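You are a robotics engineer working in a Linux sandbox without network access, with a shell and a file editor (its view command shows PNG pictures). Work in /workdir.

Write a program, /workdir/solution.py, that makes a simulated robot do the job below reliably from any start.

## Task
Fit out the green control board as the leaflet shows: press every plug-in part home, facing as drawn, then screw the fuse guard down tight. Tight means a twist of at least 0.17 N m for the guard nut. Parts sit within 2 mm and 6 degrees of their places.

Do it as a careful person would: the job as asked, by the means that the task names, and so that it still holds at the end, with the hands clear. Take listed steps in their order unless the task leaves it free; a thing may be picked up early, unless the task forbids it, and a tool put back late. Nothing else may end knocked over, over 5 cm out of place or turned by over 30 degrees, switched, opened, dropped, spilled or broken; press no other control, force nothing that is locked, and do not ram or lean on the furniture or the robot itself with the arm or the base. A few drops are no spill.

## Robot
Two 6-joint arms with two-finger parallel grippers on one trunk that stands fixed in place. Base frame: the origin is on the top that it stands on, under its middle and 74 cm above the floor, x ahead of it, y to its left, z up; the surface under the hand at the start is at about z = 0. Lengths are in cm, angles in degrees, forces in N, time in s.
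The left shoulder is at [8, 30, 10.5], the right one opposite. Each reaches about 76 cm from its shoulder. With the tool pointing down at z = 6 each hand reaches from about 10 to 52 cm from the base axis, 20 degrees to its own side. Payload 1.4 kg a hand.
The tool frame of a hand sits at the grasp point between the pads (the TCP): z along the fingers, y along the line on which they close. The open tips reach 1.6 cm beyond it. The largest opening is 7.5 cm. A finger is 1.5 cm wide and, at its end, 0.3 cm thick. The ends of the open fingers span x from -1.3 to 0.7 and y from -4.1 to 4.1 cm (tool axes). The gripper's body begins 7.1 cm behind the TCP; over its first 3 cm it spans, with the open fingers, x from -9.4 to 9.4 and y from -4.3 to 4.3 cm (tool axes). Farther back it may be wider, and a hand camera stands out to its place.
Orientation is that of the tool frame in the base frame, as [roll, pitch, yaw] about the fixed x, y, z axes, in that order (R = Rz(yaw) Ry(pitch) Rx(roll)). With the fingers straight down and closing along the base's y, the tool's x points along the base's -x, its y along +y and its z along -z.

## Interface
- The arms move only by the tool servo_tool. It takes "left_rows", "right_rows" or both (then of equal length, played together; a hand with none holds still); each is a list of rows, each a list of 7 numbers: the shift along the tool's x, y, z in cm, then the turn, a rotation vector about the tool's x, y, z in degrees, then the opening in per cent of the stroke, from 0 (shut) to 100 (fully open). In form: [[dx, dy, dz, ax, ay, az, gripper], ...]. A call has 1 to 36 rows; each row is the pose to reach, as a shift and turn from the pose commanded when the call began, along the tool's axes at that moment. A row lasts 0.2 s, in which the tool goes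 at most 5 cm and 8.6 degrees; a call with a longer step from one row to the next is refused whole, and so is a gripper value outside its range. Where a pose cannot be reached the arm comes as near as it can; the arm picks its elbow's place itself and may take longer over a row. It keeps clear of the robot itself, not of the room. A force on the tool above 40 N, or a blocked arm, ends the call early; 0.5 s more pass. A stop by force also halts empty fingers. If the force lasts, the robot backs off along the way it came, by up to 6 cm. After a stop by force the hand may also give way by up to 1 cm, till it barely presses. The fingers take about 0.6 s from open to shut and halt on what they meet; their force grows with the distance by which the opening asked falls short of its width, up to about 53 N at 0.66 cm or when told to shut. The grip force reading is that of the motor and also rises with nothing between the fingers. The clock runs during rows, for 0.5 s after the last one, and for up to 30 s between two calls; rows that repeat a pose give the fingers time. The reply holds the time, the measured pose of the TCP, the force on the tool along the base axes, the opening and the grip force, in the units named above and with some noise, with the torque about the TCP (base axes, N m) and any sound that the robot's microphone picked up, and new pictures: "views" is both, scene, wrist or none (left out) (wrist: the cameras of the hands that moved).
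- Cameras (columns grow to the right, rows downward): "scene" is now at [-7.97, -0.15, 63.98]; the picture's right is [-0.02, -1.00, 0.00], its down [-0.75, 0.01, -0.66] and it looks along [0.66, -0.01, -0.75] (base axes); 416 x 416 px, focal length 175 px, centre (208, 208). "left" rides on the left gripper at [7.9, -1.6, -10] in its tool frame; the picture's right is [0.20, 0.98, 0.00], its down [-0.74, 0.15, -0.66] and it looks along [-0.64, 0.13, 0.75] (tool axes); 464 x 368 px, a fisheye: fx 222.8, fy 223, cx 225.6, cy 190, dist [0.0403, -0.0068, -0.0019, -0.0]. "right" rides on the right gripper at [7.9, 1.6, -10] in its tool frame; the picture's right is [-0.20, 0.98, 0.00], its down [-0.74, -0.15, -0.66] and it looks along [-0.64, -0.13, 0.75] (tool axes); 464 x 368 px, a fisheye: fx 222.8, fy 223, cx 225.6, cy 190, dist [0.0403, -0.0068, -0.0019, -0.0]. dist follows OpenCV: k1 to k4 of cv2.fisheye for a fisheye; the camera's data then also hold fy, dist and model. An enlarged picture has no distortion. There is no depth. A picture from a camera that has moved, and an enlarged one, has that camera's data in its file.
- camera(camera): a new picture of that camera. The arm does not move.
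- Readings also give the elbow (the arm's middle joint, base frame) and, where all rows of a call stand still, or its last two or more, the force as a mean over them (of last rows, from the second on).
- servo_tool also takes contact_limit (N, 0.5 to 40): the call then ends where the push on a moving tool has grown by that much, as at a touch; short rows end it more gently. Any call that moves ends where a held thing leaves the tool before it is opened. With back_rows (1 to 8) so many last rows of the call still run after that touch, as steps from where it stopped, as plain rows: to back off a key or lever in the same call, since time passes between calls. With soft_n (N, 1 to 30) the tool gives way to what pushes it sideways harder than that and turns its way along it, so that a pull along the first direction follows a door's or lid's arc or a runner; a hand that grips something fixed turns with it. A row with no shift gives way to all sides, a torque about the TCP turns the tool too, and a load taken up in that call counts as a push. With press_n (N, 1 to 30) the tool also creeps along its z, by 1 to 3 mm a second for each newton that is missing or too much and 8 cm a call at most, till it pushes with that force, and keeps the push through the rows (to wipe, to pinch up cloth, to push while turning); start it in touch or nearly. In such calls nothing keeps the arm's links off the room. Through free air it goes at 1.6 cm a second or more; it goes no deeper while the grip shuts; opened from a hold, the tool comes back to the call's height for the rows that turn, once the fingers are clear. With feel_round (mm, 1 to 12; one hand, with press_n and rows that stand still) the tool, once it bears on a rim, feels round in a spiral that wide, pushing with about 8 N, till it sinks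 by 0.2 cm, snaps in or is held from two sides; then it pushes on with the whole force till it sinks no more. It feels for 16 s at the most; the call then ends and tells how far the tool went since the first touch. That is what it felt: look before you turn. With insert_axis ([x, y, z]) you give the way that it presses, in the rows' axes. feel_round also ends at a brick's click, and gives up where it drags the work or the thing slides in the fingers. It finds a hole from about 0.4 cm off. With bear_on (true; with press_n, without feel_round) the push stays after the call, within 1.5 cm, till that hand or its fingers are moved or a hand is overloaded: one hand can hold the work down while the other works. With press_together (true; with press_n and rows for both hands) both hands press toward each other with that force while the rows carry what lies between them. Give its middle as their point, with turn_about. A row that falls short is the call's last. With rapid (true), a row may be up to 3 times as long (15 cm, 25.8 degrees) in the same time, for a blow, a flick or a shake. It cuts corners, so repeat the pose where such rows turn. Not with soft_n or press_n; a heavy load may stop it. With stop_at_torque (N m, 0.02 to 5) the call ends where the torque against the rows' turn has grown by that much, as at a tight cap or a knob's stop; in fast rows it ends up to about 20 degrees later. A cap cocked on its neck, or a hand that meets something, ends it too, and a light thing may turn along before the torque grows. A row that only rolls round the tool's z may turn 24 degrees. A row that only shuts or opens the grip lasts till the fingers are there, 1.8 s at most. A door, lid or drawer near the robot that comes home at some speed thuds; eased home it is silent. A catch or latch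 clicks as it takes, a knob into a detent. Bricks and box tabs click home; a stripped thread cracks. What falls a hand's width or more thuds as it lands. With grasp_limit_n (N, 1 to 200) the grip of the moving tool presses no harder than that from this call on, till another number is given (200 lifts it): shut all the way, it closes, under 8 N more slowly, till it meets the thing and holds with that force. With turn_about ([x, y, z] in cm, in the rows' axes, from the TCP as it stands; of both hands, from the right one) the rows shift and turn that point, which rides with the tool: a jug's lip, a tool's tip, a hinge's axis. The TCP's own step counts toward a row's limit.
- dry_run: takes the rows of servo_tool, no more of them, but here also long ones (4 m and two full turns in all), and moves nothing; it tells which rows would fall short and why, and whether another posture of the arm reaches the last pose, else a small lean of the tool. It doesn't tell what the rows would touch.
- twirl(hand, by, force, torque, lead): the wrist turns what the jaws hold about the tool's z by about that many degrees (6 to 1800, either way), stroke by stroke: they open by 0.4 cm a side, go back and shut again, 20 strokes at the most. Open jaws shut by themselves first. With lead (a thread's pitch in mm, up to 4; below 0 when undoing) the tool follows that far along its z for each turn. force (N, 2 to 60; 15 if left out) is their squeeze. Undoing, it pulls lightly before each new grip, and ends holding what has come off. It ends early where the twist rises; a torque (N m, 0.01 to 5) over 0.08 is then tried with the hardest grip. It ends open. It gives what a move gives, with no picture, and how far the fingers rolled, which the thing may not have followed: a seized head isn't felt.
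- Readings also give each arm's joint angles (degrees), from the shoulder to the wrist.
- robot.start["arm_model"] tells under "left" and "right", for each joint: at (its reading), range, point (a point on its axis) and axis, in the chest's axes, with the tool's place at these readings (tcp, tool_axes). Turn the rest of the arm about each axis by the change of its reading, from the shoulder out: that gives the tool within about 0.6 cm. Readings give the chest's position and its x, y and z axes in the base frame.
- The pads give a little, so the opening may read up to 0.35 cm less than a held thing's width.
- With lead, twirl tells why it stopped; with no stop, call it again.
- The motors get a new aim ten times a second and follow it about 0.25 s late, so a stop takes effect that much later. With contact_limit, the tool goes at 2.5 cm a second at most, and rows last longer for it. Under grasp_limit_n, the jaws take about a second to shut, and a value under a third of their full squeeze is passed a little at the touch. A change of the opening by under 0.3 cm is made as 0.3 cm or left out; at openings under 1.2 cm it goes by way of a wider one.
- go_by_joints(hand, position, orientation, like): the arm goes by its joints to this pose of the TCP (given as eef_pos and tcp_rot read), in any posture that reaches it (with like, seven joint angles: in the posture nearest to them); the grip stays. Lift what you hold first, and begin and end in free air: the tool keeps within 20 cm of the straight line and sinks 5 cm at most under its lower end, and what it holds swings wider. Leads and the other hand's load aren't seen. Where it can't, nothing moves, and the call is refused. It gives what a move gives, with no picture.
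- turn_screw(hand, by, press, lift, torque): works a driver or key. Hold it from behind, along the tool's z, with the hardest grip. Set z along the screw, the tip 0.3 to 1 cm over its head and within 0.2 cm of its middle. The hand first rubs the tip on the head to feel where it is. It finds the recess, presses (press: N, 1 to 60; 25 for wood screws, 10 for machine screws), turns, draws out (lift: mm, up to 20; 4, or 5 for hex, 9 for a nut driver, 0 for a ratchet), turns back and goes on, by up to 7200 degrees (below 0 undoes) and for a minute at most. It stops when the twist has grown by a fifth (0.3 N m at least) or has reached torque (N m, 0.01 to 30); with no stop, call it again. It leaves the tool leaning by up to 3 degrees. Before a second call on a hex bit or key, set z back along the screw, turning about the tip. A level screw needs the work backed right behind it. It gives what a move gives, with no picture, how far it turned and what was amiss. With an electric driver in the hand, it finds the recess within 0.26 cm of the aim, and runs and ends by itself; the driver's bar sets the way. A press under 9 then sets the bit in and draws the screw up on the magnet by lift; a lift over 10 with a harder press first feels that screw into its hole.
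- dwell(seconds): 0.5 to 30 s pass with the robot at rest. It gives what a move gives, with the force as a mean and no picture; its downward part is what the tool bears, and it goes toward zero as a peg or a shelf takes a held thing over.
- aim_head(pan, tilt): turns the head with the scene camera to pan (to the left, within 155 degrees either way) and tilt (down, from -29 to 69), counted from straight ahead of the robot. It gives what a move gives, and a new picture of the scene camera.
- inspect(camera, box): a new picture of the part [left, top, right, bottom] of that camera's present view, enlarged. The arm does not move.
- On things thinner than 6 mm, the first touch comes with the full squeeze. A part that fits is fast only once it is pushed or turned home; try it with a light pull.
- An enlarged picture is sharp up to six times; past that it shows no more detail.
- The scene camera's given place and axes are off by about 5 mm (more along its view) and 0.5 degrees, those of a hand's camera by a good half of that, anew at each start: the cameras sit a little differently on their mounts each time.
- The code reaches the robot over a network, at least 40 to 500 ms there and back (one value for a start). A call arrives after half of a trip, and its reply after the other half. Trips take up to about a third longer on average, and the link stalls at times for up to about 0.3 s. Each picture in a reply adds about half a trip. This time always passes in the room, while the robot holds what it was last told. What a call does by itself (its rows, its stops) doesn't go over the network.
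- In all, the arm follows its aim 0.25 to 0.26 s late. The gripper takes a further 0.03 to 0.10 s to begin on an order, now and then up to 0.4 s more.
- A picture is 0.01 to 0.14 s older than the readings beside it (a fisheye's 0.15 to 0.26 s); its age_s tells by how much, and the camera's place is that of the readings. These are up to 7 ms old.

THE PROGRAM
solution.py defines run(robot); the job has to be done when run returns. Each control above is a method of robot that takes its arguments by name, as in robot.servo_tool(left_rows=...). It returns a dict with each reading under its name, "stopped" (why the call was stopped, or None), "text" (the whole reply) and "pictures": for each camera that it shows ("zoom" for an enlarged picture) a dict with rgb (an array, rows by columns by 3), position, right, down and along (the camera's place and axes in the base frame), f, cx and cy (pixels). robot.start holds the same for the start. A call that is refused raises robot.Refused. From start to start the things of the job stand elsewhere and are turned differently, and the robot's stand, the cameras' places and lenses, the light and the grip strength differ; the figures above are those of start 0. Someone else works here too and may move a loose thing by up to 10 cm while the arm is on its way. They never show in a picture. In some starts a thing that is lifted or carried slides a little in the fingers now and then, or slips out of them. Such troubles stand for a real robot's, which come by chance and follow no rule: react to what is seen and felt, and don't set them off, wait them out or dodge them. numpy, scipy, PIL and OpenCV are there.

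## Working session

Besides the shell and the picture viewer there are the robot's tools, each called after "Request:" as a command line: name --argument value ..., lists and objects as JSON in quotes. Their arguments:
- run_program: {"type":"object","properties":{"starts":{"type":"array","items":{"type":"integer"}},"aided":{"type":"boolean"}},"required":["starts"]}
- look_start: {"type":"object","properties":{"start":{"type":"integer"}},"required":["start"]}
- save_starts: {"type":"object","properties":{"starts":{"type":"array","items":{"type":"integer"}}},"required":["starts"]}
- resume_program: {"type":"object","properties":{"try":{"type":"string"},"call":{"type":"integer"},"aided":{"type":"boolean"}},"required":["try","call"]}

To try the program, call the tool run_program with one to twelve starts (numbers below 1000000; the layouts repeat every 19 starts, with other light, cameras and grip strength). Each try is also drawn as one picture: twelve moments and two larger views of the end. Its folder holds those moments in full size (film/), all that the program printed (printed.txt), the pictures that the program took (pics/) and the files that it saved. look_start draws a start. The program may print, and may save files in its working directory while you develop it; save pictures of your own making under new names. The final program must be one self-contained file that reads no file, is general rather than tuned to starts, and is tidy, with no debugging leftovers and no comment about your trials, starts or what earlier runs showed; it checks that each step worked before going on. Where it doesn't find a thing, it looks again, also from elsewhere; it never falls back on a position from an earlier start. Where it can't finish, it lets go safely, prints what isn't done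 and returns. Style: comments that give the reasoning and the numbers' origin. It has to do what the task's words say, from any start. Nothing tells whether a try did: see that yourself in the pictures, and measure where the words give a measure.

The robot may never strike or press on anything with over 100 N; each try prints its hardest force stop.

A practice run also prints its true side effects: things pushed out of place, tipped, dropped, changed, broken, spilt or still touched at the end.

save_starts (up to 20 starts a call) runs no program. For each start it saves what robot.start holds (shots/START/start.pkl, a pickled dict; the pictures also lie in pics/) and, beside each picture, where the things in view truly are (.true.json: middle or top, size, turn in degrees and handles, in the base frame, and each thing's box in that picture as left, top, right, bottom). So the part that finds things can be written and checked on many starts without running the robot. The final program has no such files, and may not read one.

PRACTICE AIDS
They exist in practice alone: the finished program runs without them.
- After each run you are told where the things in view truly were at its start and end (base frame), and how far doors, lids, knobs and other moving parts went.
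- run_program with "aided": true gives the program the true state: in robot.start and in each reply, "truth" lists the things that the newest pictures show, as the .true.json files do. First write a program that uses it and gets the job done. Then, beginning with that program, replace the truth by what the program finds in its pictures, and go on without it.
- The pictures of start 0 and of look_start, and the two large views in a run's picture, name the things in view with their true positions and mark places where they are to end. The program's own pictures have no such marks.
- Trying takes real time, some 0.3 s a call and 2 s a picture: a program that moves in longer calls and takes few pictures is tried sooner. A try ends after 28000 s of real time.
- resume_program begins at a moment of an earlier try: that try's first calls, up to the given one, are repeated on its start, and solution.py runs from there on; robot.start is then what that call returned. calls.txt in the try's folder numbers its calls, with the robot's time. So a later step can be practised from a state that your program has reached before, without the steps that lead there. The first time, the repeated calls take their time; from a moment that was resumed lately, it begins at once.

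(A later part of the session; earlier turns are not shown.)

```bash
cd /workdir; cat src/k_cell.py
```

```text
# ----------------------------------------------------------------------------------------------
# The work place: both arms, and what is known of the things in it
# ----------------------------------------------------------------------------------------------

class Cell:
    def __init__(self, robot):
        self.link = Link(robot)
        self.arms = left, right = [Arm(self.link, name) for name in BASES]
        left.other, right.other = right, left
        self.board, self.things = None, []
        self.ground, self.clutter = Terrain(FOOTING), []
        self.head_error = np.eye(4)
        # Names and places of parts that proved not to be there, and places where something unknown lies.
        self.barred, self.suspects = [], []

    def holder(self, thing):
        return next((arm for arm in self.arms if arm.held is thing), None)

    def lying(self):
        return [thing for thing in self.things if not self.holder(thing)]

    def loose(self):
        return [thing for thing in self.lying() if thing.loose]

    def missing(self):
        """The names of the parts whose whereabouts are not known."""
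        return list((Counter(name for name, _ in STEPS) - Counter(thing.name for thing in self.things)).elements())

    def lose(self, arm):
        self.things.remove(arm.held)
        arm.held = None

    def models(self, *without):
        return [thing.model for thing in self.lying() if thing not in without]

    def terrain(self, *without, clutter=True):
        return Terrain(self.models(*without) + self.clutter * clutter, self.ground)

    def firm(self, thing):
        """What a part may be lying on."""
        return Terrain([t.model for t in self.lying() if t is not thing and (not t.loose or t.name == "guard")])

    # ------------------------------------------------------------------ going about

    def travel(self, arm, joints, terrain=None):
        """Go to some joint angles. The other arm gets out of the way first, unless it holds something."""
        terrain, other = terrain or self.terrain(), arm.other
        if not other.held and np.abs(other.joints - AWAY)[1:].max() > 6:
            self.go(other, AWAY, terrain)
        self.go(arm, joints, terrain)

    def go(self, arm, joints, terrain):
        way = arm.route(joints, terrain, arm.other.bulk()) if arm.leeway(joints) > 0 else None
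        if way is None:
            raise Trouble(f"the {arm.name} arm has no free way")
        trace("go", arm.name, len(way), joints)
        for step in way:
            arm.glide(step)

    def park(self, pan=0):
        terrain = self.terrain()
        for arm in self.arms:
            joints = AWAY + [pan * np.sign(arm.base[1, 3]), 0, 0, 0, 0, 0]
            if np.abs(arm.joints - joints).max() > 6:
                self.go(arm, joints, terrain)

    def look_from(self, arm, joints, costs, terrain, low=CEILING - 1):
        """Go to the cheapest of these postures that has room."""
        order = np.argsort(costs)[:600]
        for few in np.split(order, range(20, len(order), 20)) if len(order) else []:
            bulk = arm.bulk(joints[few])
            roomy = few[(bulk.room(terrain) > 2) & (bulk.points[..., 2].min(1) > low)]
            if len(roomy):
                return self.travel(arm, joints[roomy[0]], terrain)
        raise Trouble(f"the {arm.name} hand has nowhere to look from")

    # ------------------------------------------------------------------ seeing from the head

    def overview(self):
        """The table as the head sees it, enlarged five times, from the arms' feet to the far edge."""
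        side = self.link.robot.start["pictures"]["scene"]["rgb"].shape[0] // 5
        tiles = [self.link.enlarge("scene", (u, v, u + side, v + side))
                 for v in (128, 128 + side) for u in range(0, 5 * side, side)]
        trace_keep("tiles", tiles)
        return panorama(tiles, 5, self.head_error)

    def strangeness(self, view):
        balls = []
        for arm in self.arms:
            bulk = arm.bulk()
            balls += [*zip(bulk.balls, RADII + 0.3), *((point, 1.8) for point in bulk.points)]
        return Strangeness(view, FOOTING + self.models(), balls)

    def begin(self):
        """Raise the arms, find the board, and learn the arms' errors from it."""
        for arm in self.arms:
            arm.find_aim()
            arm.glide(arm.joints - [0, 20, 0, 0, 0, 0])
            arm.glide(AWAY)
        for pan in (0, 25, -25):
            self.link.call("aim_head", pan=pan, tilt=58)
            view = self.overview()
            fit = find_fixture(view, "board", FOOTING)
            trace_fit("board", fit)
            if fit.support > 0.5:
                break
        else:
            raise Trouble("the board is nowhere to be seen")
        self.board = Thing("board", laid_flat(view, fit.frame))
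        self.things = [self.board]
        self.things += [Thing(name, laid_flat(view, find_fixture(view, name, FOOTING + self.models()).frame))
                        for name in ("rack", "tray")]
        self.ground = Terrain(FOOTING, self.strangeness(view).keep_out)
        calibration = Calibration(self.arms, self.board)
        for arm in self.arms:
            self.calibrate(arm, calibration)

    def calibrate(self, arm, calibration):
        board, terrain, been, greys = self.board, self.terrain(), [], []
        for opening in (7, 1.5, 3, 7, 2, 4, 7):
            joints, sights = lookouts(arm, board.middle, (28, 30), 50)
            # Each posture should differ from the earlier ones in as many joints as may be.
            novelty = np.min([np.sqrt(np.abs(joints - j) @ np.diag([2, 1, 1, 1, 1.5, 0.5])).sum(1) for j in been]
                             or [-sights[:, 2]], 0)
            arm.opening = opening
            # Till the errors are known, the hand may be 4 cm from where it is read.
            self.look_from(arm, joints, -novelty, terrain, CEILING + 4)
            been.append(arm.joints)
            view = arm.look(board.middle, 17)
            pixels = grid(40, view.size[0] / 40).reshape(-1, 2) + view.size / 2
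            bare = view.cast(pixels, self.models() + [arm.fingers])[1] < 0
            bare &= self.ground.over(view.on_level(pixels), 0.1) > -0.1
            if bare.sum() > 100:
                greys.append(mat_colour(sample(view.rgb, pixels[bare]) * arm.grey))
                arm.grey = np.median(greys, 0)
                view = View(view.picture, view.camera, arm.grey)
            yaw = np.degrees(np.arctan2(board.frame[1, 0], board.frame[0, 0]))
            guess = find_flat(view, board.shape, FLAT_SIGNS["board"], [arm.fingers], board.middle[:2], (6, 6),
                              yaw + np.arange(-9, 10, 3))
            fit = Fit([view], board.shape, guess, [arm.fingers], 1.5, (2, 2, 2, 5, 5, 5))
            fit = Fit([view], board.shape, fit.frame, [arm.fingers], 0.6, (2, 2, 2, 5, 5, 5))
            trace_fit("calibration", fit)
            if fit.support > 0.45:
                calibration.add(arm, fit)
            if opening < 5:
                fit = Fit([arm.look(carry(arm.tool, -Z), 4.5)], *arm.fingers, reach=0.6, spread=(0.4,) * 3 + (0.6,) * 3,
                          pivot=arm.tool[:3, 3])
                trace_fit("fingers", fit)
                if fit.support > 0.3:
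                    calibration.add(arm, fit)
            calibration.solve()
        if calibration.count(arm) < 3:
            raise Trouble(f"the {arm.name} hand's camera doesn't find the board")

    def survey(self):
        """Find the loose things anew, from the head."""
        self.park()
        self.link.call("aim_head", pan=0, tilt=58)
        view, earlier = self.overview(), self.loose()
        fixtures = {thing.name: thing for thing in self.things if thing.name in ("rack", "tray")}
        self.things = [t for t in self.things if t not in earlier and t.name not in fixtures]
        # The board doesn't move, so where it seems to, the head's camera is off.
        fit = Fit([view], *self.board.model, self.models(self.board), 1.5, (0.6,) * 6, pivot=view.eye)
        trace_fit("head", fit)
        error = self.board.frame @ inverse(fit.frame)
        self.head_error, view.camera = error @ self.head_error, error @ view.camera
        for name, fixture in fixtures.items():
            fit = find_fixture(view, name, FOOTING + self.models())
            trace(name, fit.support, fit.frame[:3, 3])
            self.things.append(Thing(name, laid_flat(view, fit.frame)) if fit.support > 0.3 else fixture)
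        for thing in earlier:
            thing.sharp = False
        strangeness = self.glean(view, self.barred, earlier)
        self.ground = Terrain(FOOTING, strangeness.keep_out)
        self.clutter = [(LUMP, shift(x, y)) for x, y, _ in strangeness.clutter()]
        self.suspects = list(strangeness.spots(1, 0.5, 30, 4))

    def glean(self, view, barred=(), earlier=()):
        """Add those of the missing parts that show in a view."""
        if "guard" in self.missing() and not view.close:
            fit = find_guard(view, self.models(), Terrain(self.models()))
            if fit and fit.support > 0.4:
                self.things.append(Thing("guard", fit.frame))
            else:
                self.things += [thing for thing in earlier if thing.name == "guard"]
        strangeness = self.strangeness(view)
        for thing in strangeness.parts([name for name in self.missing() if name != "guard"], barred, earlier):
            thing.sure &= not view.close
            self.things.append(thing)
        trace_view("survey", view, self.models())
        trace("survey", *[f"{t.name}{'' if t.sure else '?'} {t.middle.round(1)}" for t in self.loose()], "MISSING", *self.missing())
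        return strangeness

    def confirm(self):
        """Look closely at each part that is only a guess. If it is false, some other part may be lying there."""
        for thing in self.loose():
            if not thing.sure and thing in self.things:
                with suppress(Trouble):
                    self.examine(thing)
                if thing not in self.things:
                    self.suspects.insert(0, thing.middle)

    def scan(self, places):
        """Look for the missing parts at these places, with a hand's camera."""
        for place in places:
            if self.missing():
                with suppress(Trouble):
                    self.glean(self.look_round(place, 8, (22, 30), 20, 1)[1][0])
                self.confirm()

    def search(self):
        """Find all the loose parts. What the head doesn't make out is sought from closer by, and behind the arms."""
        self.survey()
        self.confirm()
        self.scan(self.suspects[:6])
        for pan in (-40, 40):
            if self.missing():
                self.park(pan)
                self.glean(self.overview(), self.barred)
                self.confirm()
        nooks = [carry(t.frame, (x, y, 1.5)) for t in self.things if t.name in FIXTURES for x in (-6, 6) for y in (-5, 5)]
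        feet = [(x, side * y, 1) for side in (1, -1) for x, y in ((16, 24), (17, 37), (7, 45))]
        self.scan([*nooks, *np.array(feet, float)])

    # ------------------------------------------------------------------ seeing from a hand

    def around(self, point, *without):
        return [thing.model for thing in self.lying()
                if thing not in without and norm(thing.middle - point) < thing.shape.reach + 12]

    def look_round(self, point, half, distances, lean, count):
        """The nearer arm, if it has room, and its views of a place: one leaning from upright, the next well apart."""
        terrain = self.terrain()
        for arm in sorted(self.arms, key=lambda arm: norm(arm.base[:3, 3] - point)):
            joints, sights = lookouts(arm, point, distances, 50)
            rays, views = unit(sights), []
            hidden = (terrain.over(point - sights[:, None] * np.linspace(0.2, 1, 15)[:, None], 0.5) < 0).any(1)
            costs = ((np.degrees(np.arccos(-rays[:, 2])) - lean) / 40) ** 2 + norm(sights) / 5 + 5 * hidden
            with suppress(Trouble):
                for _ in range(count):
                    self.look_from(arm, joints, costs + np.abs(joints - arm.joints).max(1, initial=0) / 70, terrain)
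                    views.append(arm.look(point, half))
                    costs += np.abs(np.degrees(np.arccos(0.999 * rays @ unit(point - views[0].eye))) - 38) / 6
                return arm, views
        raise Trouble("neither hand has anywhere to look from")

    def examine(self, thing):
        """Look at a part from two sides and learn its pose, and that of whatever may be in the fingers' way."""
        guard = thing.name == "guard"
        views = self.look_round(thing.middle, thing.shape.reach + 3.5, (24, 30) if guard else (19, 28), 0, 2)[1]
        near = [t for t in self.loose()
                if t is not thing and norm(t.middle - thing.middle) < min(thing.shape.reach, 3) + t.shape.reach + 3]
        others, firm = self.around(thing.middle, thing, *near), self.firm(thing)
        if guard:
            fit = Fit(views, *thing.model, others, 1.2, (1, 1, 0.5, 2, 2, 4), slack=0.1)
        else:
            fit = recognise(views, thing.shape, thing.middle, 1.6, others, [thing.frame], slack=0.12, terrain=firm)
        trace_fit("examine " + thing.name, fit)
        middle = carry(fit.frame, thing.shape.middle)
        twins = [t for t in self.lying() if t is not thing and t.name in PARTS and norm(t.middle - middle) < 1.2]
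        if fit.support < 0.42 or fit.merit < 1 or any(not twin.loose for twin in twins):
            self.things.remove(thing)
            self.barred.append((thing.name, thing.middle))
            raise Trouble(f"there is no {thing.name} where one seemed to be")
        self.things = [t for t in self.things if t not in twins]
        for view, seen in zip(views, fit.frames):
            view.camera = fit.frame @ inverse(seen) @ view.camera
        thing.place(fit.frame)
        for fixture in self.things:
            if fixture.name in ("rack", "tray") and fixture.distance(thing.middle) < 4:
                fit = Fit(views, *fixture.model, self.around(thing.middle, fixture), 0.7, (0.4, 0.4, 0.2, 0.2, 0.2, 0.7),
                          pivot=thing.middle)
                trace_fit(fixture.name, fit)
                fixture.frame = shift(z=-fit.pivot[2] + carry(inverse(fit.frame), fit.pivot)[2]) @ fit.frame
        for neighbour in near:
            shows = all(view.inside(view.project(neighbour.middle), 10) for view in views)
            if shows and neighbour.name != "guard" and neighbour not in twins:
                fit = recognise(views, neighbour.shape, neighbour.middle, 1.0, self.around(thing.middle, neighbour),
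                                [neighbour.frame], count=5, terrain=firm)
                trace_fit("neighbour " + neighbour.name, fit)
                if fit.support > 0.4:
                    neighbour.frame = fit.frame
                    self.rest(neighbour)
        self.follow(thing, views, thing.frame, self.around(thing.middle, thing), (0.2,) * 3 + (4,) * 3)
        self.rest(thing)
        thing.sure = thing.sharp = True

    def rest(self, thing):
        """A part neither floats nor sinks in, which is surer than the height that the pictures give."""
        firm, points = self.firm(thing), carry(thing.frame, skin(thing.shape))
        sunk, afloat = -firm.over(points, -0.3).min(), firm.over(points, 0.2).min()
        trace("rest", thing.name, sunk, afloat)
        thing.frame = shift(z=sunk if 0 < sunk < 0.7 else -afloat if 0 < afloat < 0.6 else 0) @ thing.frame

    def follow(self, thing, views, guess, others, spread, axes=None):
        """Fit a part near a guess. Gives how far from it the part is, in cm and degrees.

        Some parts differ only in a stripe or a pin when turned, so what each view says of that adds up.
        """
        # A wide search may settle on the wrong edges, so it has to do clearly better than a narrow one.
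        narrow, wide = (Fit(views, thing.shape, guess, others, reach, spread, axes) for reach in (0.18, 0.7))
        first = wide if wide.merit > narrow.merit + 0.25 and wide.support > narrow.support + 0.04 else narrow
        if first.support < 0.5:
            far = sought(views, thing.shape, guess, others, spread, axes, lambda fit: fit.merit)
            trace("far", first.support, first.merit, far.support, far.merit)
            first = far if far.merit > first.merit + 0.5 and far.support > first.support + 0.08 else first
        fits = {a: Fit(views, thing.shape, first.frame @ turn(a * Z), others, 0.3, spread, axes) if a else first
                for a in thing.facings}
        for a, fit in fits.items():
            thing.facings[a] += fit.merit
        best = max(thing.facings, key=thing.facings.get)
        fit = fits[best]
        trace("facings", thing.name, *thing.facings.values(), "narrow", narrow.support, narrow.merit, "wide", wide.support, wide.merit)
        thing.facings = {(a - best) % 360: merit for a, merit in thing.facings.items()}
        thing.frame = fit.frame
        if fit.support < 0.5 and thing.name != "guard":
            again = recognise(views, thing.shape, thing.middle, 1.2, others, [fit.frame], depth=0.3)
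            trace("again", fit.support, fit.merit, again.support, again.merit)
            if again.merit > fit.merit + 1.2 and again.support > fit.support + 0.1:
                fit = again
                thing.place(fit.frame)
        trace_fit("follow " + thing.name, fit, guess)
        if fit.support < 0.3:
            raise Trouble(f"the {thing.name} isn't where it should be")
        return np.array([norm(thing.middle - carry(guess, thing.shape.middle)), thing.shape.differ(guess, thing.frame)])

    def look_in_hand(self, arm, margin=0.0):
        """Measure how a hand holds its part. The pads keep it centred and square between them.

        Gives whether it lies much as thought, and the views.
        """
        thing, tool = arm.held, arm.tool
        if arm.width < arm.grasp.width - 0.55:
            self.lose(arm)
            raise Trouble(f"the {thing.name} has slipped out")
        views = close_ups(arm, thing, arm.load, margin)
        others = self.around(tool[:3, 3]) + [a.fingers for a in self.arms]
        moved = self.follow(thing, views, arm.load, others, (0.2, 0.1, 0.2, 2, 4, 2), tool[:3, :3])
        trace("in hand", (thing.middle - carry(arm.load, thing.shape.middle)) @ tool[:3, :3], spin_of(thing.frame @ inverse(arm.load)) @ tool[:3, :3])
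        arm.correct_grasp(arm.load, thing.frame)
        return (moved < (0.4, 8)).all(), views

    def sight_lying(self, arm, thing):
        """Measure a part from the hand that is about to pick it up. False: it lies otherwise than thought."""
        others = self.around(thing.middle, thing) + [arm.fingers]
        moved = self.follow(thing, close_ups(arm, thing, thing.frame, 1), thing.frame, others, (0.3, 0.3, 0.3, 2, 2, 2))
        trace("sighted", moved)
        return (moved < (1.6, 14)).all()

    def sight_offered(self, arm, thing):
        """The same for a part in the other hand. The two arms' readings may be a centimetre apart.

        Little of the part shows, so it is sought together with the fingers that hold it. How far off it is
        shows better the other way round, as the giver's camera sees the fingers that come for it.
        """
        giver, start = arm.other, thing.frame
        place = carry(start, giver.grasp.centre)
        view = arm.look(place, min(thing.shape.reach, 4) + 2)
        both = Shape(thing.shape.solids + [Solid(carry(giver.grasp.frame, s.corners), s.stuff) for s in giver.fingers[0].solids])
        spread, axes = (0.7, 0.7, 0.7, 2, 2, 2), swing(Z, place - view.eye)
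        fit = sought([view], both, start, [arm.fingers], spread, axes, lambda fit: fit.count, place)
        fit = Fit([view], both, fit.frame, [arm.fingers], 0.25, spread, axes, fit.pivot)
        trace_fit("offered", fit)
        if fit.support < 0.25:
            raise Trouble(f"the offered {thing.name} doesn't show")
        tips = carry(arm.tool, Z)
        back = giver.look(carry(giver.load @ inverse(fit.frame), tips), 4)
        back.camera = fit.frame @ giver.grasp.frame @ giver.mount
        own = Fit([back], *arm.fingers, [(both, fit.frame)], 0.5, (0.15, 0.15, 0.5, 1.5, 1.5, 1.5), axes, tips)
        trace_fit("taker", own)
        thing.frame = seen = shift(*(tips - own.pivot) * (own.support > 0.35)) @ fit.frame
        trace("offered", (fit.pivot - place) @ axes, "then", (tips - own.pivot) @ axes)
        if thing.name == "guard":
            return True
        others = [arm.fingers, (giver.fingers[0], seen @ giver.grasp.frame)]
        moved = self.follow(thing, [view], seen, others, (0.15, 0.15, 0.1, 2, 2, 2), axes)
        trace("sighted", moved)
        if moved[1] > 14:
            giver.correct_grasp(seen, thing.frame)
        return moved[1] <= 14

    def see_seat(self, arm, views, seat, height):
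        """A seat's pose as a hand's camera sees the board round it, which takes out what is left of the arm's error."""
        place = carry(self.board.frame @ seat, height * Z)
        others = self.around(place, self.board) + [arm.fingers] + ([arm.held.model] if arm.held else [])
        spread = (0.3, 0.3, 0.3, 0.4, 0.4, 0.4)
        fit = Fit(views, *self.board.model, others, 0.45, spread, pivot=place)
        if fit.support < 0.45:
            far = sought(views, *self.board.model, others, spread, None, lambda fit: fit.count, place)
            trace("far", fit.support, far.support)
            fit = far if far.support > fit.support + 0.1 else fit
        trace_fit("seat", fit)
        trace("board off", fit.pivot - place, spin_of(fit.frame @ inverse(self.board.frame)))
        if fit.support < 0.25:
            raise Trouble("the board doesn't show round the seat")
        return fit.frame @ seat

    def see_fitted(self, arm, thing, seat):
        """Gives a seat's pose and how high over it its part is, which is endless if that isn't there."""
        thing.frame = self.board.frame @ seat
        views = close_ups(arm, thing, thing.frame, 2.5)
        place = self.see_seat(arm, views, seat, 0)
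        others = self.around(thing.middle, thing) + [arm.fingers]
        fit = max((Fit(views, thing.shape, shift(z=height) @ place, others, 0.35, (0.04, 0.04, 0.5, 3, 3, 3))
                   for height in (0, 0.55)), key=lambda fit: fit.merit)
        trace_fit("seated", fit)
        trace("seated", carry(inverse(place), fit.frame[:3, 3]), spin_of(inverse(place) @ fit.frame))
        return place, fit.frame[2, 3] - place[2, 3] if fit.support > 0.25 and fit.merit > 0.5 else np.inf


LUMP = Shape([box("print", (1, 1), (0, 3))])


def close_ups(arm, thing, frame, margin):
    """Views of a part that is thought to be at a pose. Of the guard it is the ends that count."""
    if thing.name == "guard":
        return [arm.look(carry(frame, (x, 0, 0.4)), 3.5 + margin) for x, _ in STUDS]
    return [arm.look(carry(frame, thing.shape.middle), thing.shape.reach + 0.8 + margin)]


def laid_flat(view, frame):
    """The pose that looks the same in a far view and lies on the table."""
    yaw = np.degrees(np.arctan2(frame[1, 0], frame[0, 0]))
    return pose(spin(yaw * Z), view.on_level(view.project(frame[:3, 3])))
```

```bash
cd /workdir; cat src/h_motion.py; cat dev/hooks.py dev/build.py
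```

```text
# ----------------------------------------------------------------------------------------------
# Moving an arm
# ----------------------------------------------------------------------------------------------

# Friction lets each joint trail its aim by about this many degrees.
BAND = np.array([0.45, 1.3, 1.1, 1.4, 1.0, 1.0])
# More exactly, in degrees: its own friction, and for each metre by which the hand reaches out, more friction and sag.
FRICTION, LOADED, SAG = np.array([[0.38, 0.33, 1.05, 1.22, 0.95, 0.74], [0, 3.2, 0.3, 0, 0, 0], [0, 0.9, 1.0, 0, 0, 0]])
# N m for each radian that a joint is behind its aim, as the readings of force and pose together show.
STIFFNESS = np.array([80, 80, 80, 10, 10, 10])
# Raised and folded back, out of the head's view of the table and of the other arm's way.
AWAY = np.array([0.0, -40, 85, 10, 0, 0])
# Everything of the job is lower than this, so a hand that stays above it knocks nothing over.
CEILING = 7.5
# The least twist for a nut, in N m.
TIGHT = 0.17


class Trouble(Exception):
    """A step didn't go as meant. The job then looks again and tries anew."""


def eased(count):
    shares = np.arange(1, count + 1) / count
    return 0.5 * shares + 0.25 * (1 - np.cos(np.pi * shares))


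class Link:
    """The robot, with the last readings that it gave and the sounds that it has heard."""

    def __init__(self, robot):
        self.robot, self.reply, self.heard = robot, robot.start, ""

    def call(self, name, **arguments):
        try:
            reply = getattr(self.robot, name)(**arguments)
        except self.robot.Refused as refusal:
            raise Trouble(f"{name} was refused: {refusal}") from refusal
        if "left_eef_pos" in reply:
            self.reply = reply
        self.heard += str(reply.get("heard", ""))
        return reply

    def enlarge(self, camera, frame):
        return self.call("inspect", camera=camera, box=[float(edge) for edge in frame])["pictures"]["zoom"]


class Arm:
    """Joint angles come in three kinds: aim (as commanded), read (as the motors tell) and joints (as they are)."""

    def __init__(self, link, name):
        self.link, self.name, self.lens = link, name, link.reply["pictures"][name]
        self.given_mount = inverse(read_pose(link.reply, name)) @ camera_pose(self.lens)
        self.base, self.mount = BASES[name], self.given_mount
        self.offsets, self.flex, self.gear_play = np.zeros((3, 6))
        self.home, self.grey = self.read, mat_colour(self.lens["rgb"])
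        self.aim, self.opening = self.read, STROKE
        self.other, self.held, self.grasp = None, None, None

    def tool_at(self, joints):
        return tool_at(self.base, joints)

    def joints_for(self, tool):
        return joints_for(self.base, tool)

    def leeway(self, joints):
        return np.minimum(leeway(joints), leeway(joints - self.offsets))

    def lag(self, joints, way):
        """By how much the aim leads the readings of joints that move some way, from -1 to 1 for each."""
        lever = levers(joints)
        return way * (FRICTION + LOADED * np.abs(lever)) - SAG * lever

    def trim(self, joints, way):
        """What to add to joint angles to get the aim that takes them there, coming some way."""
        return self.lag(joints, way) + way * self.gear_play - self.offsets - self.flex * levers(joints)

    @property
    def read(self):
        return joints_for(BASES[self.name], read_pose(self.link.reply, self.name))

    @property
    def pull(self):
        """From -1 to 1 for each joint: to which side of its play the motor has drawn it."""
        return np.clip((self.aim - self.read) / (0.85 * BAND), -1, 1)

    @property
    def joints(self):
        return self.read + self.offsets + self.flex * levers(self.read) - self.gear_play * self.pull

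    @property
    def tool(self):
        return self.tool_at(self.joints)

    @property
    def camera(self):
        return self.tool @ self.mount

    @property
    def width(self):
        return self.link.reply[self.name + "_gripper_width"]

    @property
    def force(self):
        return np.array(self.link.reply[self.name + "_wrist_force"])

    @property
    def twist(self):
        """The torque that resists a clockwise turn, as seen from above."""
        return self.link.reply[self.name + "_moment"][2]

    def strain(self, force, point):
        """How far the aim has to lead the joints for the arm to put a force on a point."""
        torques = [link[:3, :3] @ axis @ np.cross(point - link[:3, 3], force) / 100
                   for link, axis in zip(links(self.base, self.joints), AXES)]
        return np.degrees(torques / STIFFNESS)

    @property
    def fingers(self):
        return fingers(round(self.width * 20) / 20), self.tool

    @property
    def load(self):
        """The pose of what it holds."""
        return self.tool @ inverse(self.grasp.frame)

    def correct_grasp(self, expected, seen):
        """The held part was expected at one pose and has been seen at another."""
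        change = inverse(seen) @ expected
        self.grasp = replace(self.grasp, frame=change @ self.grasp.frame, centre=carry(change, self.grasp.centre))

    def bulk(self, joints=None):
        load = carry(inverse(self.grasp.frame), skin(self.held.shape, 1.5)) if self.held else np.zeros((0, 3))
        return Bulk(self.base, self.joints if joints is None else joints, max(self.width, self.opening), load)

    def look(self, point, half):
        """An enlarged view of what lies within half (cm) of a point."""
        lens, (x, y, z) = self.lens, carry(inverse(self.camera), point)
        off = np.arctan2(np.hypot(x, y), z)
        radius = lens["f"] * off * np.polyval([*lens["dist"][::-1], 1], off ** 2)
        size = np.array(lens["rgb"].shape[1::-1])
        # Past six times, an enlarged picture shows no more.
        half = np.clip(lens["f"] * np.arctan(half / norm([x, y, z])), size[0] / 12, 0.4 * size[1])
        middle = np.clip([lens["cx"], lens["cy"]] + radius * unit([x, y]), half + 1, size - half - 1)
        return View(self.link.enlarge(self.name, [*middle - half, *middle + half]), self.camera, self.grey)

    def check(self, reply):
        """After a stop or a row that fell short, the robot has another aim than the one it was given."""
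        amiss = reply["stopped"] or next((key for key in reply if "out of reach" in key), None)
        if amiss:
            self.find_aim()
            raise Trouble(f"the {self.name} arm stopped: {amiss}")

    def play(self, path, **options):
        """Aim at these joint angles, one row for each."""
        path = np.clip(path, *LIMITS)
        if np.isnan(path).any():
            raise Trouble(f"the {self.name} arm can't reach that far")
        steps = inverse(self.tool_at(self.aim)) @ self.tool_at(path)
        rows = np.c_[steps[:, :3, 3], spin_of(steps), np.full(len(path), 100 * self.opening / STROKE)]
        reply = self.link.call("servo_tool", **{self.name + "_rows": rows.round(4).tolist()}, **options)
        self.aim = path[-1]
        trace_play(self, len(path))
        self.check(reply)

    def grip(self, opening, force=200):
        self.opening = float(np.clip(opening, 0, STROKE))
        self.play([self.aim], grasp_limit_n=force)

    def find_aim(self):
        """Rows count from the robot's own aim, so when that is in doubt, give it a new one outright."""
        aim, tool = self.read, read_pose(self.link.reply, self.name)
        with warnings.catch_warnings():
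            warnings.simplefilter("ignore")  # of gimbal lock, which does no harm here
            angles = Rotation.from_matrix(tool[:3, :3]).as_euler("xyz", degrees=True)
        self.aim = aim
        self.link.call("go_by_joints", hand=self.name, position=tool[:3, 3].tolist(), orientation=angles.tolist(),
                       like=self.link.reply[self.name + "_joint angles"])
        trace("found aim", self.name, self.aim - self.read, self.force)

    def rows_to(self, aim, pace, least=1):
        """The fewest eased rows to an aim, with each at most pace times as long as a plain row may be."""
        for count in range(least, 36):
            path = self.aim + np.outer([0, *eased(count)], aim - self.aim)
            tools = self.tool_at(path)
            far, turned = gap(tools[:-1], tools[1:])
            if max(far.max() / 5, turned.max() / 8.6) < pace:
                break
        return list(path[1:])

    def glide(self, joints):
        """Go briskly and straight in joint space. One call may not turn the tool by half a turn."""
        start, end = self.aim, joints + self.trim(joints, 0)
        tools = self.tool_at(np.linspace(start, end, 20))
        parts = int(gap(tools[:-1], tools[1:])[1].sum() / 170) + 1
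        for aim in np.linspace(start, end, parts + 1)[1:]:
            self.play(self.rows_to(aim, 2.3, 2) + [aim], rapid=True)
        # Friction alone doesn't keep a joint this far from its aim.
        if np.abs(self.aim - self.read).max() > 5:
            self.play([self.aim] * 3)
        if np.abs(self.aim - self.read).max() > 5:
            trace("astray", self.name, self.aim - self.read)
            self.find_aim()
            raise Trouble(f"the {self.name} arm has gone astray")

    def route(self, goal, terrain, other):
        """Joint angles to go through, with 2.2 cm of room save near the ends; None if none are found."""
        start = self.joints
        ends = self.bulk(np.array([start, goal]))
        at_ends, lowest = ends.room(terrain, other), ends.points[..., 2].min(1)

        def clear(a, b):
            path = np.linspace(a, b, int(np.abs(b - a) @ [1, 1, 0.8, 0.5, 0.4, 0.2] / 3) + 3)
            if self.leeway(path).min() < min(self.leeway(start), 0):
                return False
            bulk = self.bulk(path)
            far = norm(bulk.tool[:, None, :3, 3] - ends.tool[:, :3, 3])
            high = bulk.points[..., 2].min(1) >= np.minimum((lowest - 0.3 + 0.4 * far).min(1), CEILING)
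            return high.all() and (bulk.room(terrain, other) >= np.minimum((at_ends - 0.3 + 0.15 * far).min(1), 2.2)).all()

        def raised(joints, by):
            return np.clip(joints - [0, by, 0, 0, 0, 0], LIMITS[0] + 4, LIMITS[1] - 4)

        if clear(start, goal):
            return [goal]
        # Ways grow from both ends, first as a person would lift or back off and then by chance, till two meet.
        outs, ins = [[start]], [[goal]]
        for n in range(240):
            ways, far_ways = (outs, ins) if n % 2 else (ins, outs)
            way = ways[0 if n < 6 else CHANCE.integers(len(ways))]
            via = [raised(way[-1], 12), self.joints_for(self.tool_at(way[-1]) @ shift(z=-6)), raised(way[-1], 28), AWAY,
                   *raised(way[-1] + CHANCE.normal(size=(4, 6)) * [25, 15, 20, 25, 20, 20], 10)][n // 2 % 8]
            if self.leeway(via) > 2 and clear(way[-1], via):
                ways.append([*way, via])
                for far_way in sorted(far_ways, key=lambda w: 20 * len(w) + np.abs(w[-1] - via).max())[:4]:
                    if clear(via, far_way[-1]):
                        whole = [*way, via, *far_way[::-1]][::1 if n % 2 else -1]
                        for i in range(len(whole) - 2, 0, -1):
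                            if len(whole) > 3 and clear(whole[i - 1], whole[i + 1]):
                                del whole[i]
                        return whole[1:]
        return None

    def slide(self, tool, step=0.7):
        """Go straight to a pose, by about step (cm) a row. Joints that reverse have their friction taken up first."""
        start, lag = self.tool, self.aim - self.read
        far, turned = gap(start, tool)
        path = self.joints_for(between(start, tool, eased(min(int(max(far / step, turned / 4)) + 2, 30))))
        move = path[-1] - self.joints
        reverse = (np.sign(move) * lag < 0.4 * BAND) & (np.abs(move) > 0.12)
        trims = np.where(reverse, self.trim(self.joints, np.sign(move)), self.aim - self.joints)
        first = self.rows_to(self.joints + trims, 0.9) if reverse.any() else []
        self.play([*first, *path + trims, path[-1] + trims])

    def lean(self, by):
        """Move the aim by a vector. Against something firm, the soft arm then pushes that way, by 4 to 8 N a cm."""
        tool = self.tool_at(self.aim)
        self.play(self.joints_for(between(tool, shift(*by) @ tool, [*eased(int(norm(by) / 0.6) + 2), 1])))

    def press(self, force, point):
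        """Push straight down through a point. Merely aiming deeper would also push sideways, by up to half as much."""
        way = np.sign(self.joints_for(shift(z=-1) @ self.tool) - self.joints)
        aim = self.read + self.lag(self.joints, way) + self.strain(-force * Z, point)
        self.play(self.rows_to(aim, 0.3, 2) + [aim])

    def feel(self, force):
        """Let the robot feel round for the hole under what the hand holds, 3 mm wide."""
        self.link.call("servo_tool", **{self.name + "_rows": [[0] * 7] * 3}, press_n=force, feel_round=3,
                       insert_axis=(-Z @ self.tool[:3, :3]).tolist())
        trace("feel", self.link.reply["stopped"], self.link.reply["text"][-260:].replace("\n", " | "))
        self.find_aim()

    def lifts(self):
        """Pull lightly, with 5 to 10 N. False: what the hand holds is fast."""
        height = self.tool[2, 3]
        self.slide(shift(z=1.3) @ self.tool)
        trace("pull", self.tool[2, 3] - height, self.force)
        return self.tool[2, 3] - height > 0.5

    def relax(self):
        """Stop pushing, and stay."""
        self.play(self.rows_to(self.read, 0.4, 2))


class Approach:
    """Brings the tool to poses that lie near one another, heading the same way (ahead) each time.

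    A joint that is nudged sticks and then jumps, but after the same run-up it stops at about the same
    place. So each try takes the run-up anew, with the aim trimmed by what the last one missed.
    """

    def __init__(self, arm, tool, ahead):
        self.arm, self.ahead, self.gain = arm, ahead, 0.9
        self.way = np.where(arm.joints_for(shift(*ahead) @ tool) < arm.joints_for(tool), -1, 1)
        self.trim = arm.trim(arm.joints_for(tool), self.way)

    def run(self, tool, run_in=0.0, force=0.0):
        """Go to a pose, straight over the last run_in cm, at whose end it may meet something and push on it.

        Gives by how many cm the tips missed that line, and by how many they fell short.
        """
        arm, tips = self.arm, carry(tool, TIP * Z)
        lengths = run_in * (1 - np.r_[0, eased(int(run_in / 0.5) + 2) if run_in else []])
        path = arm.joints_for(pose(None, -np.outer(lengths, self.ahead)) @ tool) + self.trim
        slack = arm.lag(path[0], self.way) - arm.lag(path[0], -self.way)
        run_up = path[0] - np.outer(1 - np.r_[0, eased(4)], 1.2 * slack + 0.4 * self.way)
        end = path[-1] + arm.strain(force * self.ahead, tips)
        arm.play([*arm.rows_to(run_up[0], 0.5, 2), *run_up[1:], *path[1:], *np.linspace(path[-1], end, 3 if force else 2)[1:]])
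        miss = tips - carry(arm.tool, TIP * Z)
        short = miss @ self.ahead
        trace_run(self, tool, run_in, force, miss, short)
        goal = shift(*-short * self.ahead) @ tool if run_in else tool
        # Part of each miss is chance, so later ones count for less.
        self.trim = self.trim + self.gain * (arm.joints_for(goal) - arm.joints)
        self.gain = max(0.65 * self.gain, 0.4)
        return norm(miss - short * self.ahead), short

    def settle(self, tool, within):
        for _ in range(3):
            aside, short = self.run(tool)
            if np.hypot(aside, 0.3 * short) < within and gap(self.arm.tool, tool)[1] < 10 * within:
                break


class Winder:
    """Turns a nut stroke by stroke, with the tool upright over it. Angles count clockwise, as seen from above.

    The wrist's last axis lies 4.4 cm beside the fingers, so the whole arm has to go round in a small circle.
    """

    PITCH, OPEN = 0.1, 3.8

    def __init__(self, arm, place, height, terrain):
        self.arm, self.place, self.height = arm, place, height
        angles = np.arange(0, 720, 4.0)
        joints = arm.joints_for(self.tools(angles))
        free = arm.leeway(joints) > 4
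        free[free] = Bulk(arm.base, joints[free], self.OPEN).room(terrain) > 0.4
        spans = np.split(angles, np.flatnonzero(np.diff(free)) + 1)[int(not free[0])::2]
        self.first, self.last = max(spans, key=len, default=angles[:1])[[0, -1]]
        self.angle, self.span = self.first, self.last - self.first
        self.approach = Approach(arm, self.tools(self.first), -Z)
        # What the torque reads while the nut runs freely, which is mostly the joints' friction.
        self.idle = [0.05]

    @property
    def twist(self):
        return self.arm.twist - np.clip(np.median(self.idle), 0, 0.12)

    def tools(self, angles, rise=0.0):
        """The nut's head is 0.5 to 1.5 cm over its underside. The pads take its upper 7 mm, in their middle."""
        turns = Rotation.from_rotvec(np.multiply.outer(angles, -Z), degrees=True).as_matrix()
        return pose(turns @ spin(180 * Y), self.place + (self.height + rise + 0.8 + TIP) * Z) @ shift(x=0.15)

    def roll(self, angle, rise=0.0, **options):
        arm, by = self.arm, angle - self.angle
        angles = self.angle + by * np.r_[0, eased(int(abs(by) / 14) + 2)]
        path, ahead = (arm.joints_for(self.tools(angles + more, rise)) for more in (0, np.sign(by)))
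        aims = path + arm.trim(path, np.tanh((ahead - path) / 0.02))
        self.angle = angle
        arm.play([*arm.rows_to(aims[0], 1.5), *aims[1:], aims[-1]], rapid=True, **options)

    def take(self, force):
        """Go back with open fingers, come down round the nut and squeeze it."""
        arm = self.arm
        arm.grip(self.OPEN)
        if self.angle != self.first:
            self.roll(self.first, 0.6)
        self.approach.settle(self.tools(self.first), 0.2)
        arm.grip(0, force)
        trace("wind", arm.width, carry(inverse(self.tools(self.first)), arm.tool[:3, 3]), self.height)
        if not 2.0 < arm.width < 2.4:
            raise Trouble("the fingers missed the nut")

    def stroke(self):
        """Turn as far as the wrist goes, with a grip that slips before the thread comes to harm. False: it resists."""
        self.take(20)
        try:
            self.roll(self.last, stop_at_torque=0.1)
            self.idle.append(self.arm.twist)
        except Trouble:
            angles = np.arange(self.first, self.last)
            self.angle = angles[gap(self.tools(angles), self.arm.tool)[1].argmin()]
        trace("stroke", self.angle - self.first, self.arm.twist)
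        self.height = max(self.height - self.PITCH * (self.angle - self.first) / 360, 0)
        return self.angle == self.last and self.twist < 0.1

    def tighten(self):
        """Turn on in small steps with the full grip. False: the twist hasn't come up to TIGHT.

        Once the nut is down, each step adds about 0.025 N m, and a reading scatters by as much.
        """
        self.take(200)
        twists = []
        for angle in np.arange(self.first + 4, min(self.last, self.first + 100), 4):
            self.roll(angle)
            twists.append(self.twist)
            trace("twist", angle - self.first, twists[-1], self.arm.aim[5] - self.arm.read[5], self.arm.force)
            if len(twists) > 2 and np.mean(twists[-3:]) > TIGHT + 0.07:
                return True
            if len(twists) > 3 and max(twists[-3:]) < 0.07:
                return False
        # A weak grip slips short of that margin.
        return np.mean(twists[-6:]) > TIGHT + 0.02


# ---- development hooks (not in the final program) ----
import os as _os, pickle as _pickle, time as _time, threading as _threading, faulthandler as _fh, traceback as _tb
_S = dict(n=0, link=None, log=None, t0=_time.time())
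def _fmt(x):
    if isinstance(x, (float, np.floating)): return '%.2f' % x
    if isinstance(x, np.ndarray): return np.array2string(x, precision=2, suppress_small=True, max_line_width=300)
    if isinstance(x, list): return str([(a, int(b)) for a, b in x])
    return str(x)
def trace(*a):
    if _S['log'] is None: _S['log'] = open('log.txt', 'a')
    c = _S['link'].reply['clock'] if _S['link'] else 0
    _S['log'].write('%4.0f c%d ' % (c, _S.get('calls', 0)) + ' '.join(map(_fmt, a)) + '\n'); _S['log'].flush()
def _slim(v):
    p = dict(v.picture); p['rgb'] = cv2.imencode('.png', p['rgb'], [cv2.IMWRITE_PNG_COMPRESSION, 1])[1]
    return dict(p=p, camera=v.camera, grey=getattr(v, 'grey', None), mat=v.mat)
def _name(shape):
    return next((n for n, s in {**PARTS, **FIXTURES}.items() if s is shape), None) or ('lump' if shape is LUMP else ('fingers', 2 * (np.abs(shape.corners[:, 1]).min() - .03)) if len(shape.solids) == 12 else 'footing')
def trace_keep(tag, data):
    _S['n'] += 1; _os.makedirs('d', exist_ok=True); _pickle.dump(data, open('d/%04d_%s.pkl' % (_S['n'], tag.replace(' ', '_')), 'wb')); return _S['n']
def trace_off(tag, arm, place):
    off = inverse(place) @ arm.load; trace(tag, offset(arm, place), spin_of(arm.load @ inverse(place)), 'F', arm.force)
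def _rec(kind, d):
    with open('rec.pkl', 'ab') as f: _pickle.dump((kind, d), f)
def trace_play(arm, n):
    _rec('play', dict(hand=arm.name, aim=arm.aim, read=arm.read, n=n))
def trace_run(ap, tool, run_in, force, miss, short):
    arm = ap.arm; trace('run', arm.name, '%.1f' % run_in, 'aside', norm(miss - short * ap.ahead), 'short', short, 'ang', gap(arm.tool, tool)[1])
    _rec('run', dict(hand=arm.name, aim=arm.aim, read=arm.read, way=ap.way, gain=ap.gain, run_in=run_in, force=force, goal=arm.joints_for(tool), joints=arm.joints, held=arm.held and arm.held.name))
def trace_fit(tag, fit, guess=None):
    n = trace_keep(tag, dict(guess=guess, views=[_slim(v) for v in fit.views], name=_name(fit.shape), frame=fit.frame, frames=fit.frames, others=[(_name(s), f) for s, f in fit.others], support=fit.support))
    trace('  #%d' % n, tag, 'sup', fit.support, *(['merit', fit.merit] if 'merit' in vars(fit) else []))
def trace_view(tag, view, models):
    n = trace_keep(tag, dict(views=[_slim(view)], models=[(_name(s), f) for s, f in models])); trace('  #%d' % n, tag)
_vi = View.__init__
def _view(self, picture, camera, grey, mat='mat'):
    _vi(self, picture, camera, grey, mat); self.grey = grey if np.ndim(grey) == 1 else np.median(grey.reshape(-1, 3)[::97], 0)
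View.__init__ = _view
_call = Link.call
def _logged(self, name, **k):
    _S['link'] = self; _S['calls'] = _S.get('calls', 0) + 1
    r = _call(self, name, **k)
    if r.get('stopped'): trace('STOPPED', r['stopped'], r['text'][-300:])
    for key in r:
        if key not in _KNOWN and not key.endswith(_ENDS) and 'joints allow' not in key and 'times; it' not in key: trace('KEY', key, str(r[key])[:200])
    return r
_KNOWN = ('stopped', 'text', 'clock', 'chest position', 'chest axes', 'head pan, tilt', 'pictures', 'truth')
_ENDS = ('_eef_pos', '_tcp_rot', '_wrist_force', '_moment', '_gripper_width', '_finger_force', '_joint angles', '_elbow', '_mean force')
Link.call = _logged
def _watchdog(seconds):
    def bite():
        _time.sleep(seconds); _fh.dump_traceback(file=open('watchdog.txt', 'w')); _os._exit(3)
    _threading.Thread(target=bite, daemon=True).start()
_run = run
def run(robot):
    _watchdog(WATCHDOG)
    try: _run(robot)
    except Exception:
        trace(_tb.format_exc()); print(_tb.format_exc()[-500:])
    trace('END real', _time.time() - _S['t0'], 'cpu', _time.process_time())
_look=Arm.look
def _lk(self,point,half):
    v=_look(self,point,half); v.picture=dict(v.picture,hand=self.name,aim=self.aim.copy(),read=self.read,given=self.given_mount,width=self.width,force=self.force,tool=self.tool); return v
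Arm.look=_lk
def trace_trouble(t):
    trace('TROUBLE', t if isinstance(t, Trouble) else ''.join(_tb.format_exception(t))[-900:])
"""python build.py [final | watchdog_seconds [extra.py]]"""
import glob,sys,re
src=''.join(open(f).read() for f in sorted(glob.glob('/workdir/src/*.py')))
if sys.argv[1]=='final':
    src=''.join(l for l in src.splitlines(True) if not re.match(r'\s*trace(_\w+)?\(',l))
else:
    src="import os\nos.environ['OMP_NUM_THREADS']=os.environ['OPENBLAS_NUM_THREADS']='1'\n"+src
    for f in sys.argv[2:]: src+='\n'+open(f).read()
    src+='\nWATCHDOG=%s\n'%sys.argv[1]+open('/workdir/dev/hooks.py').read()
open('/workdir/solution.py','w').write(src); compile(src,'solution.py','exec'); print(len(src.splitlines()),'lines')
```

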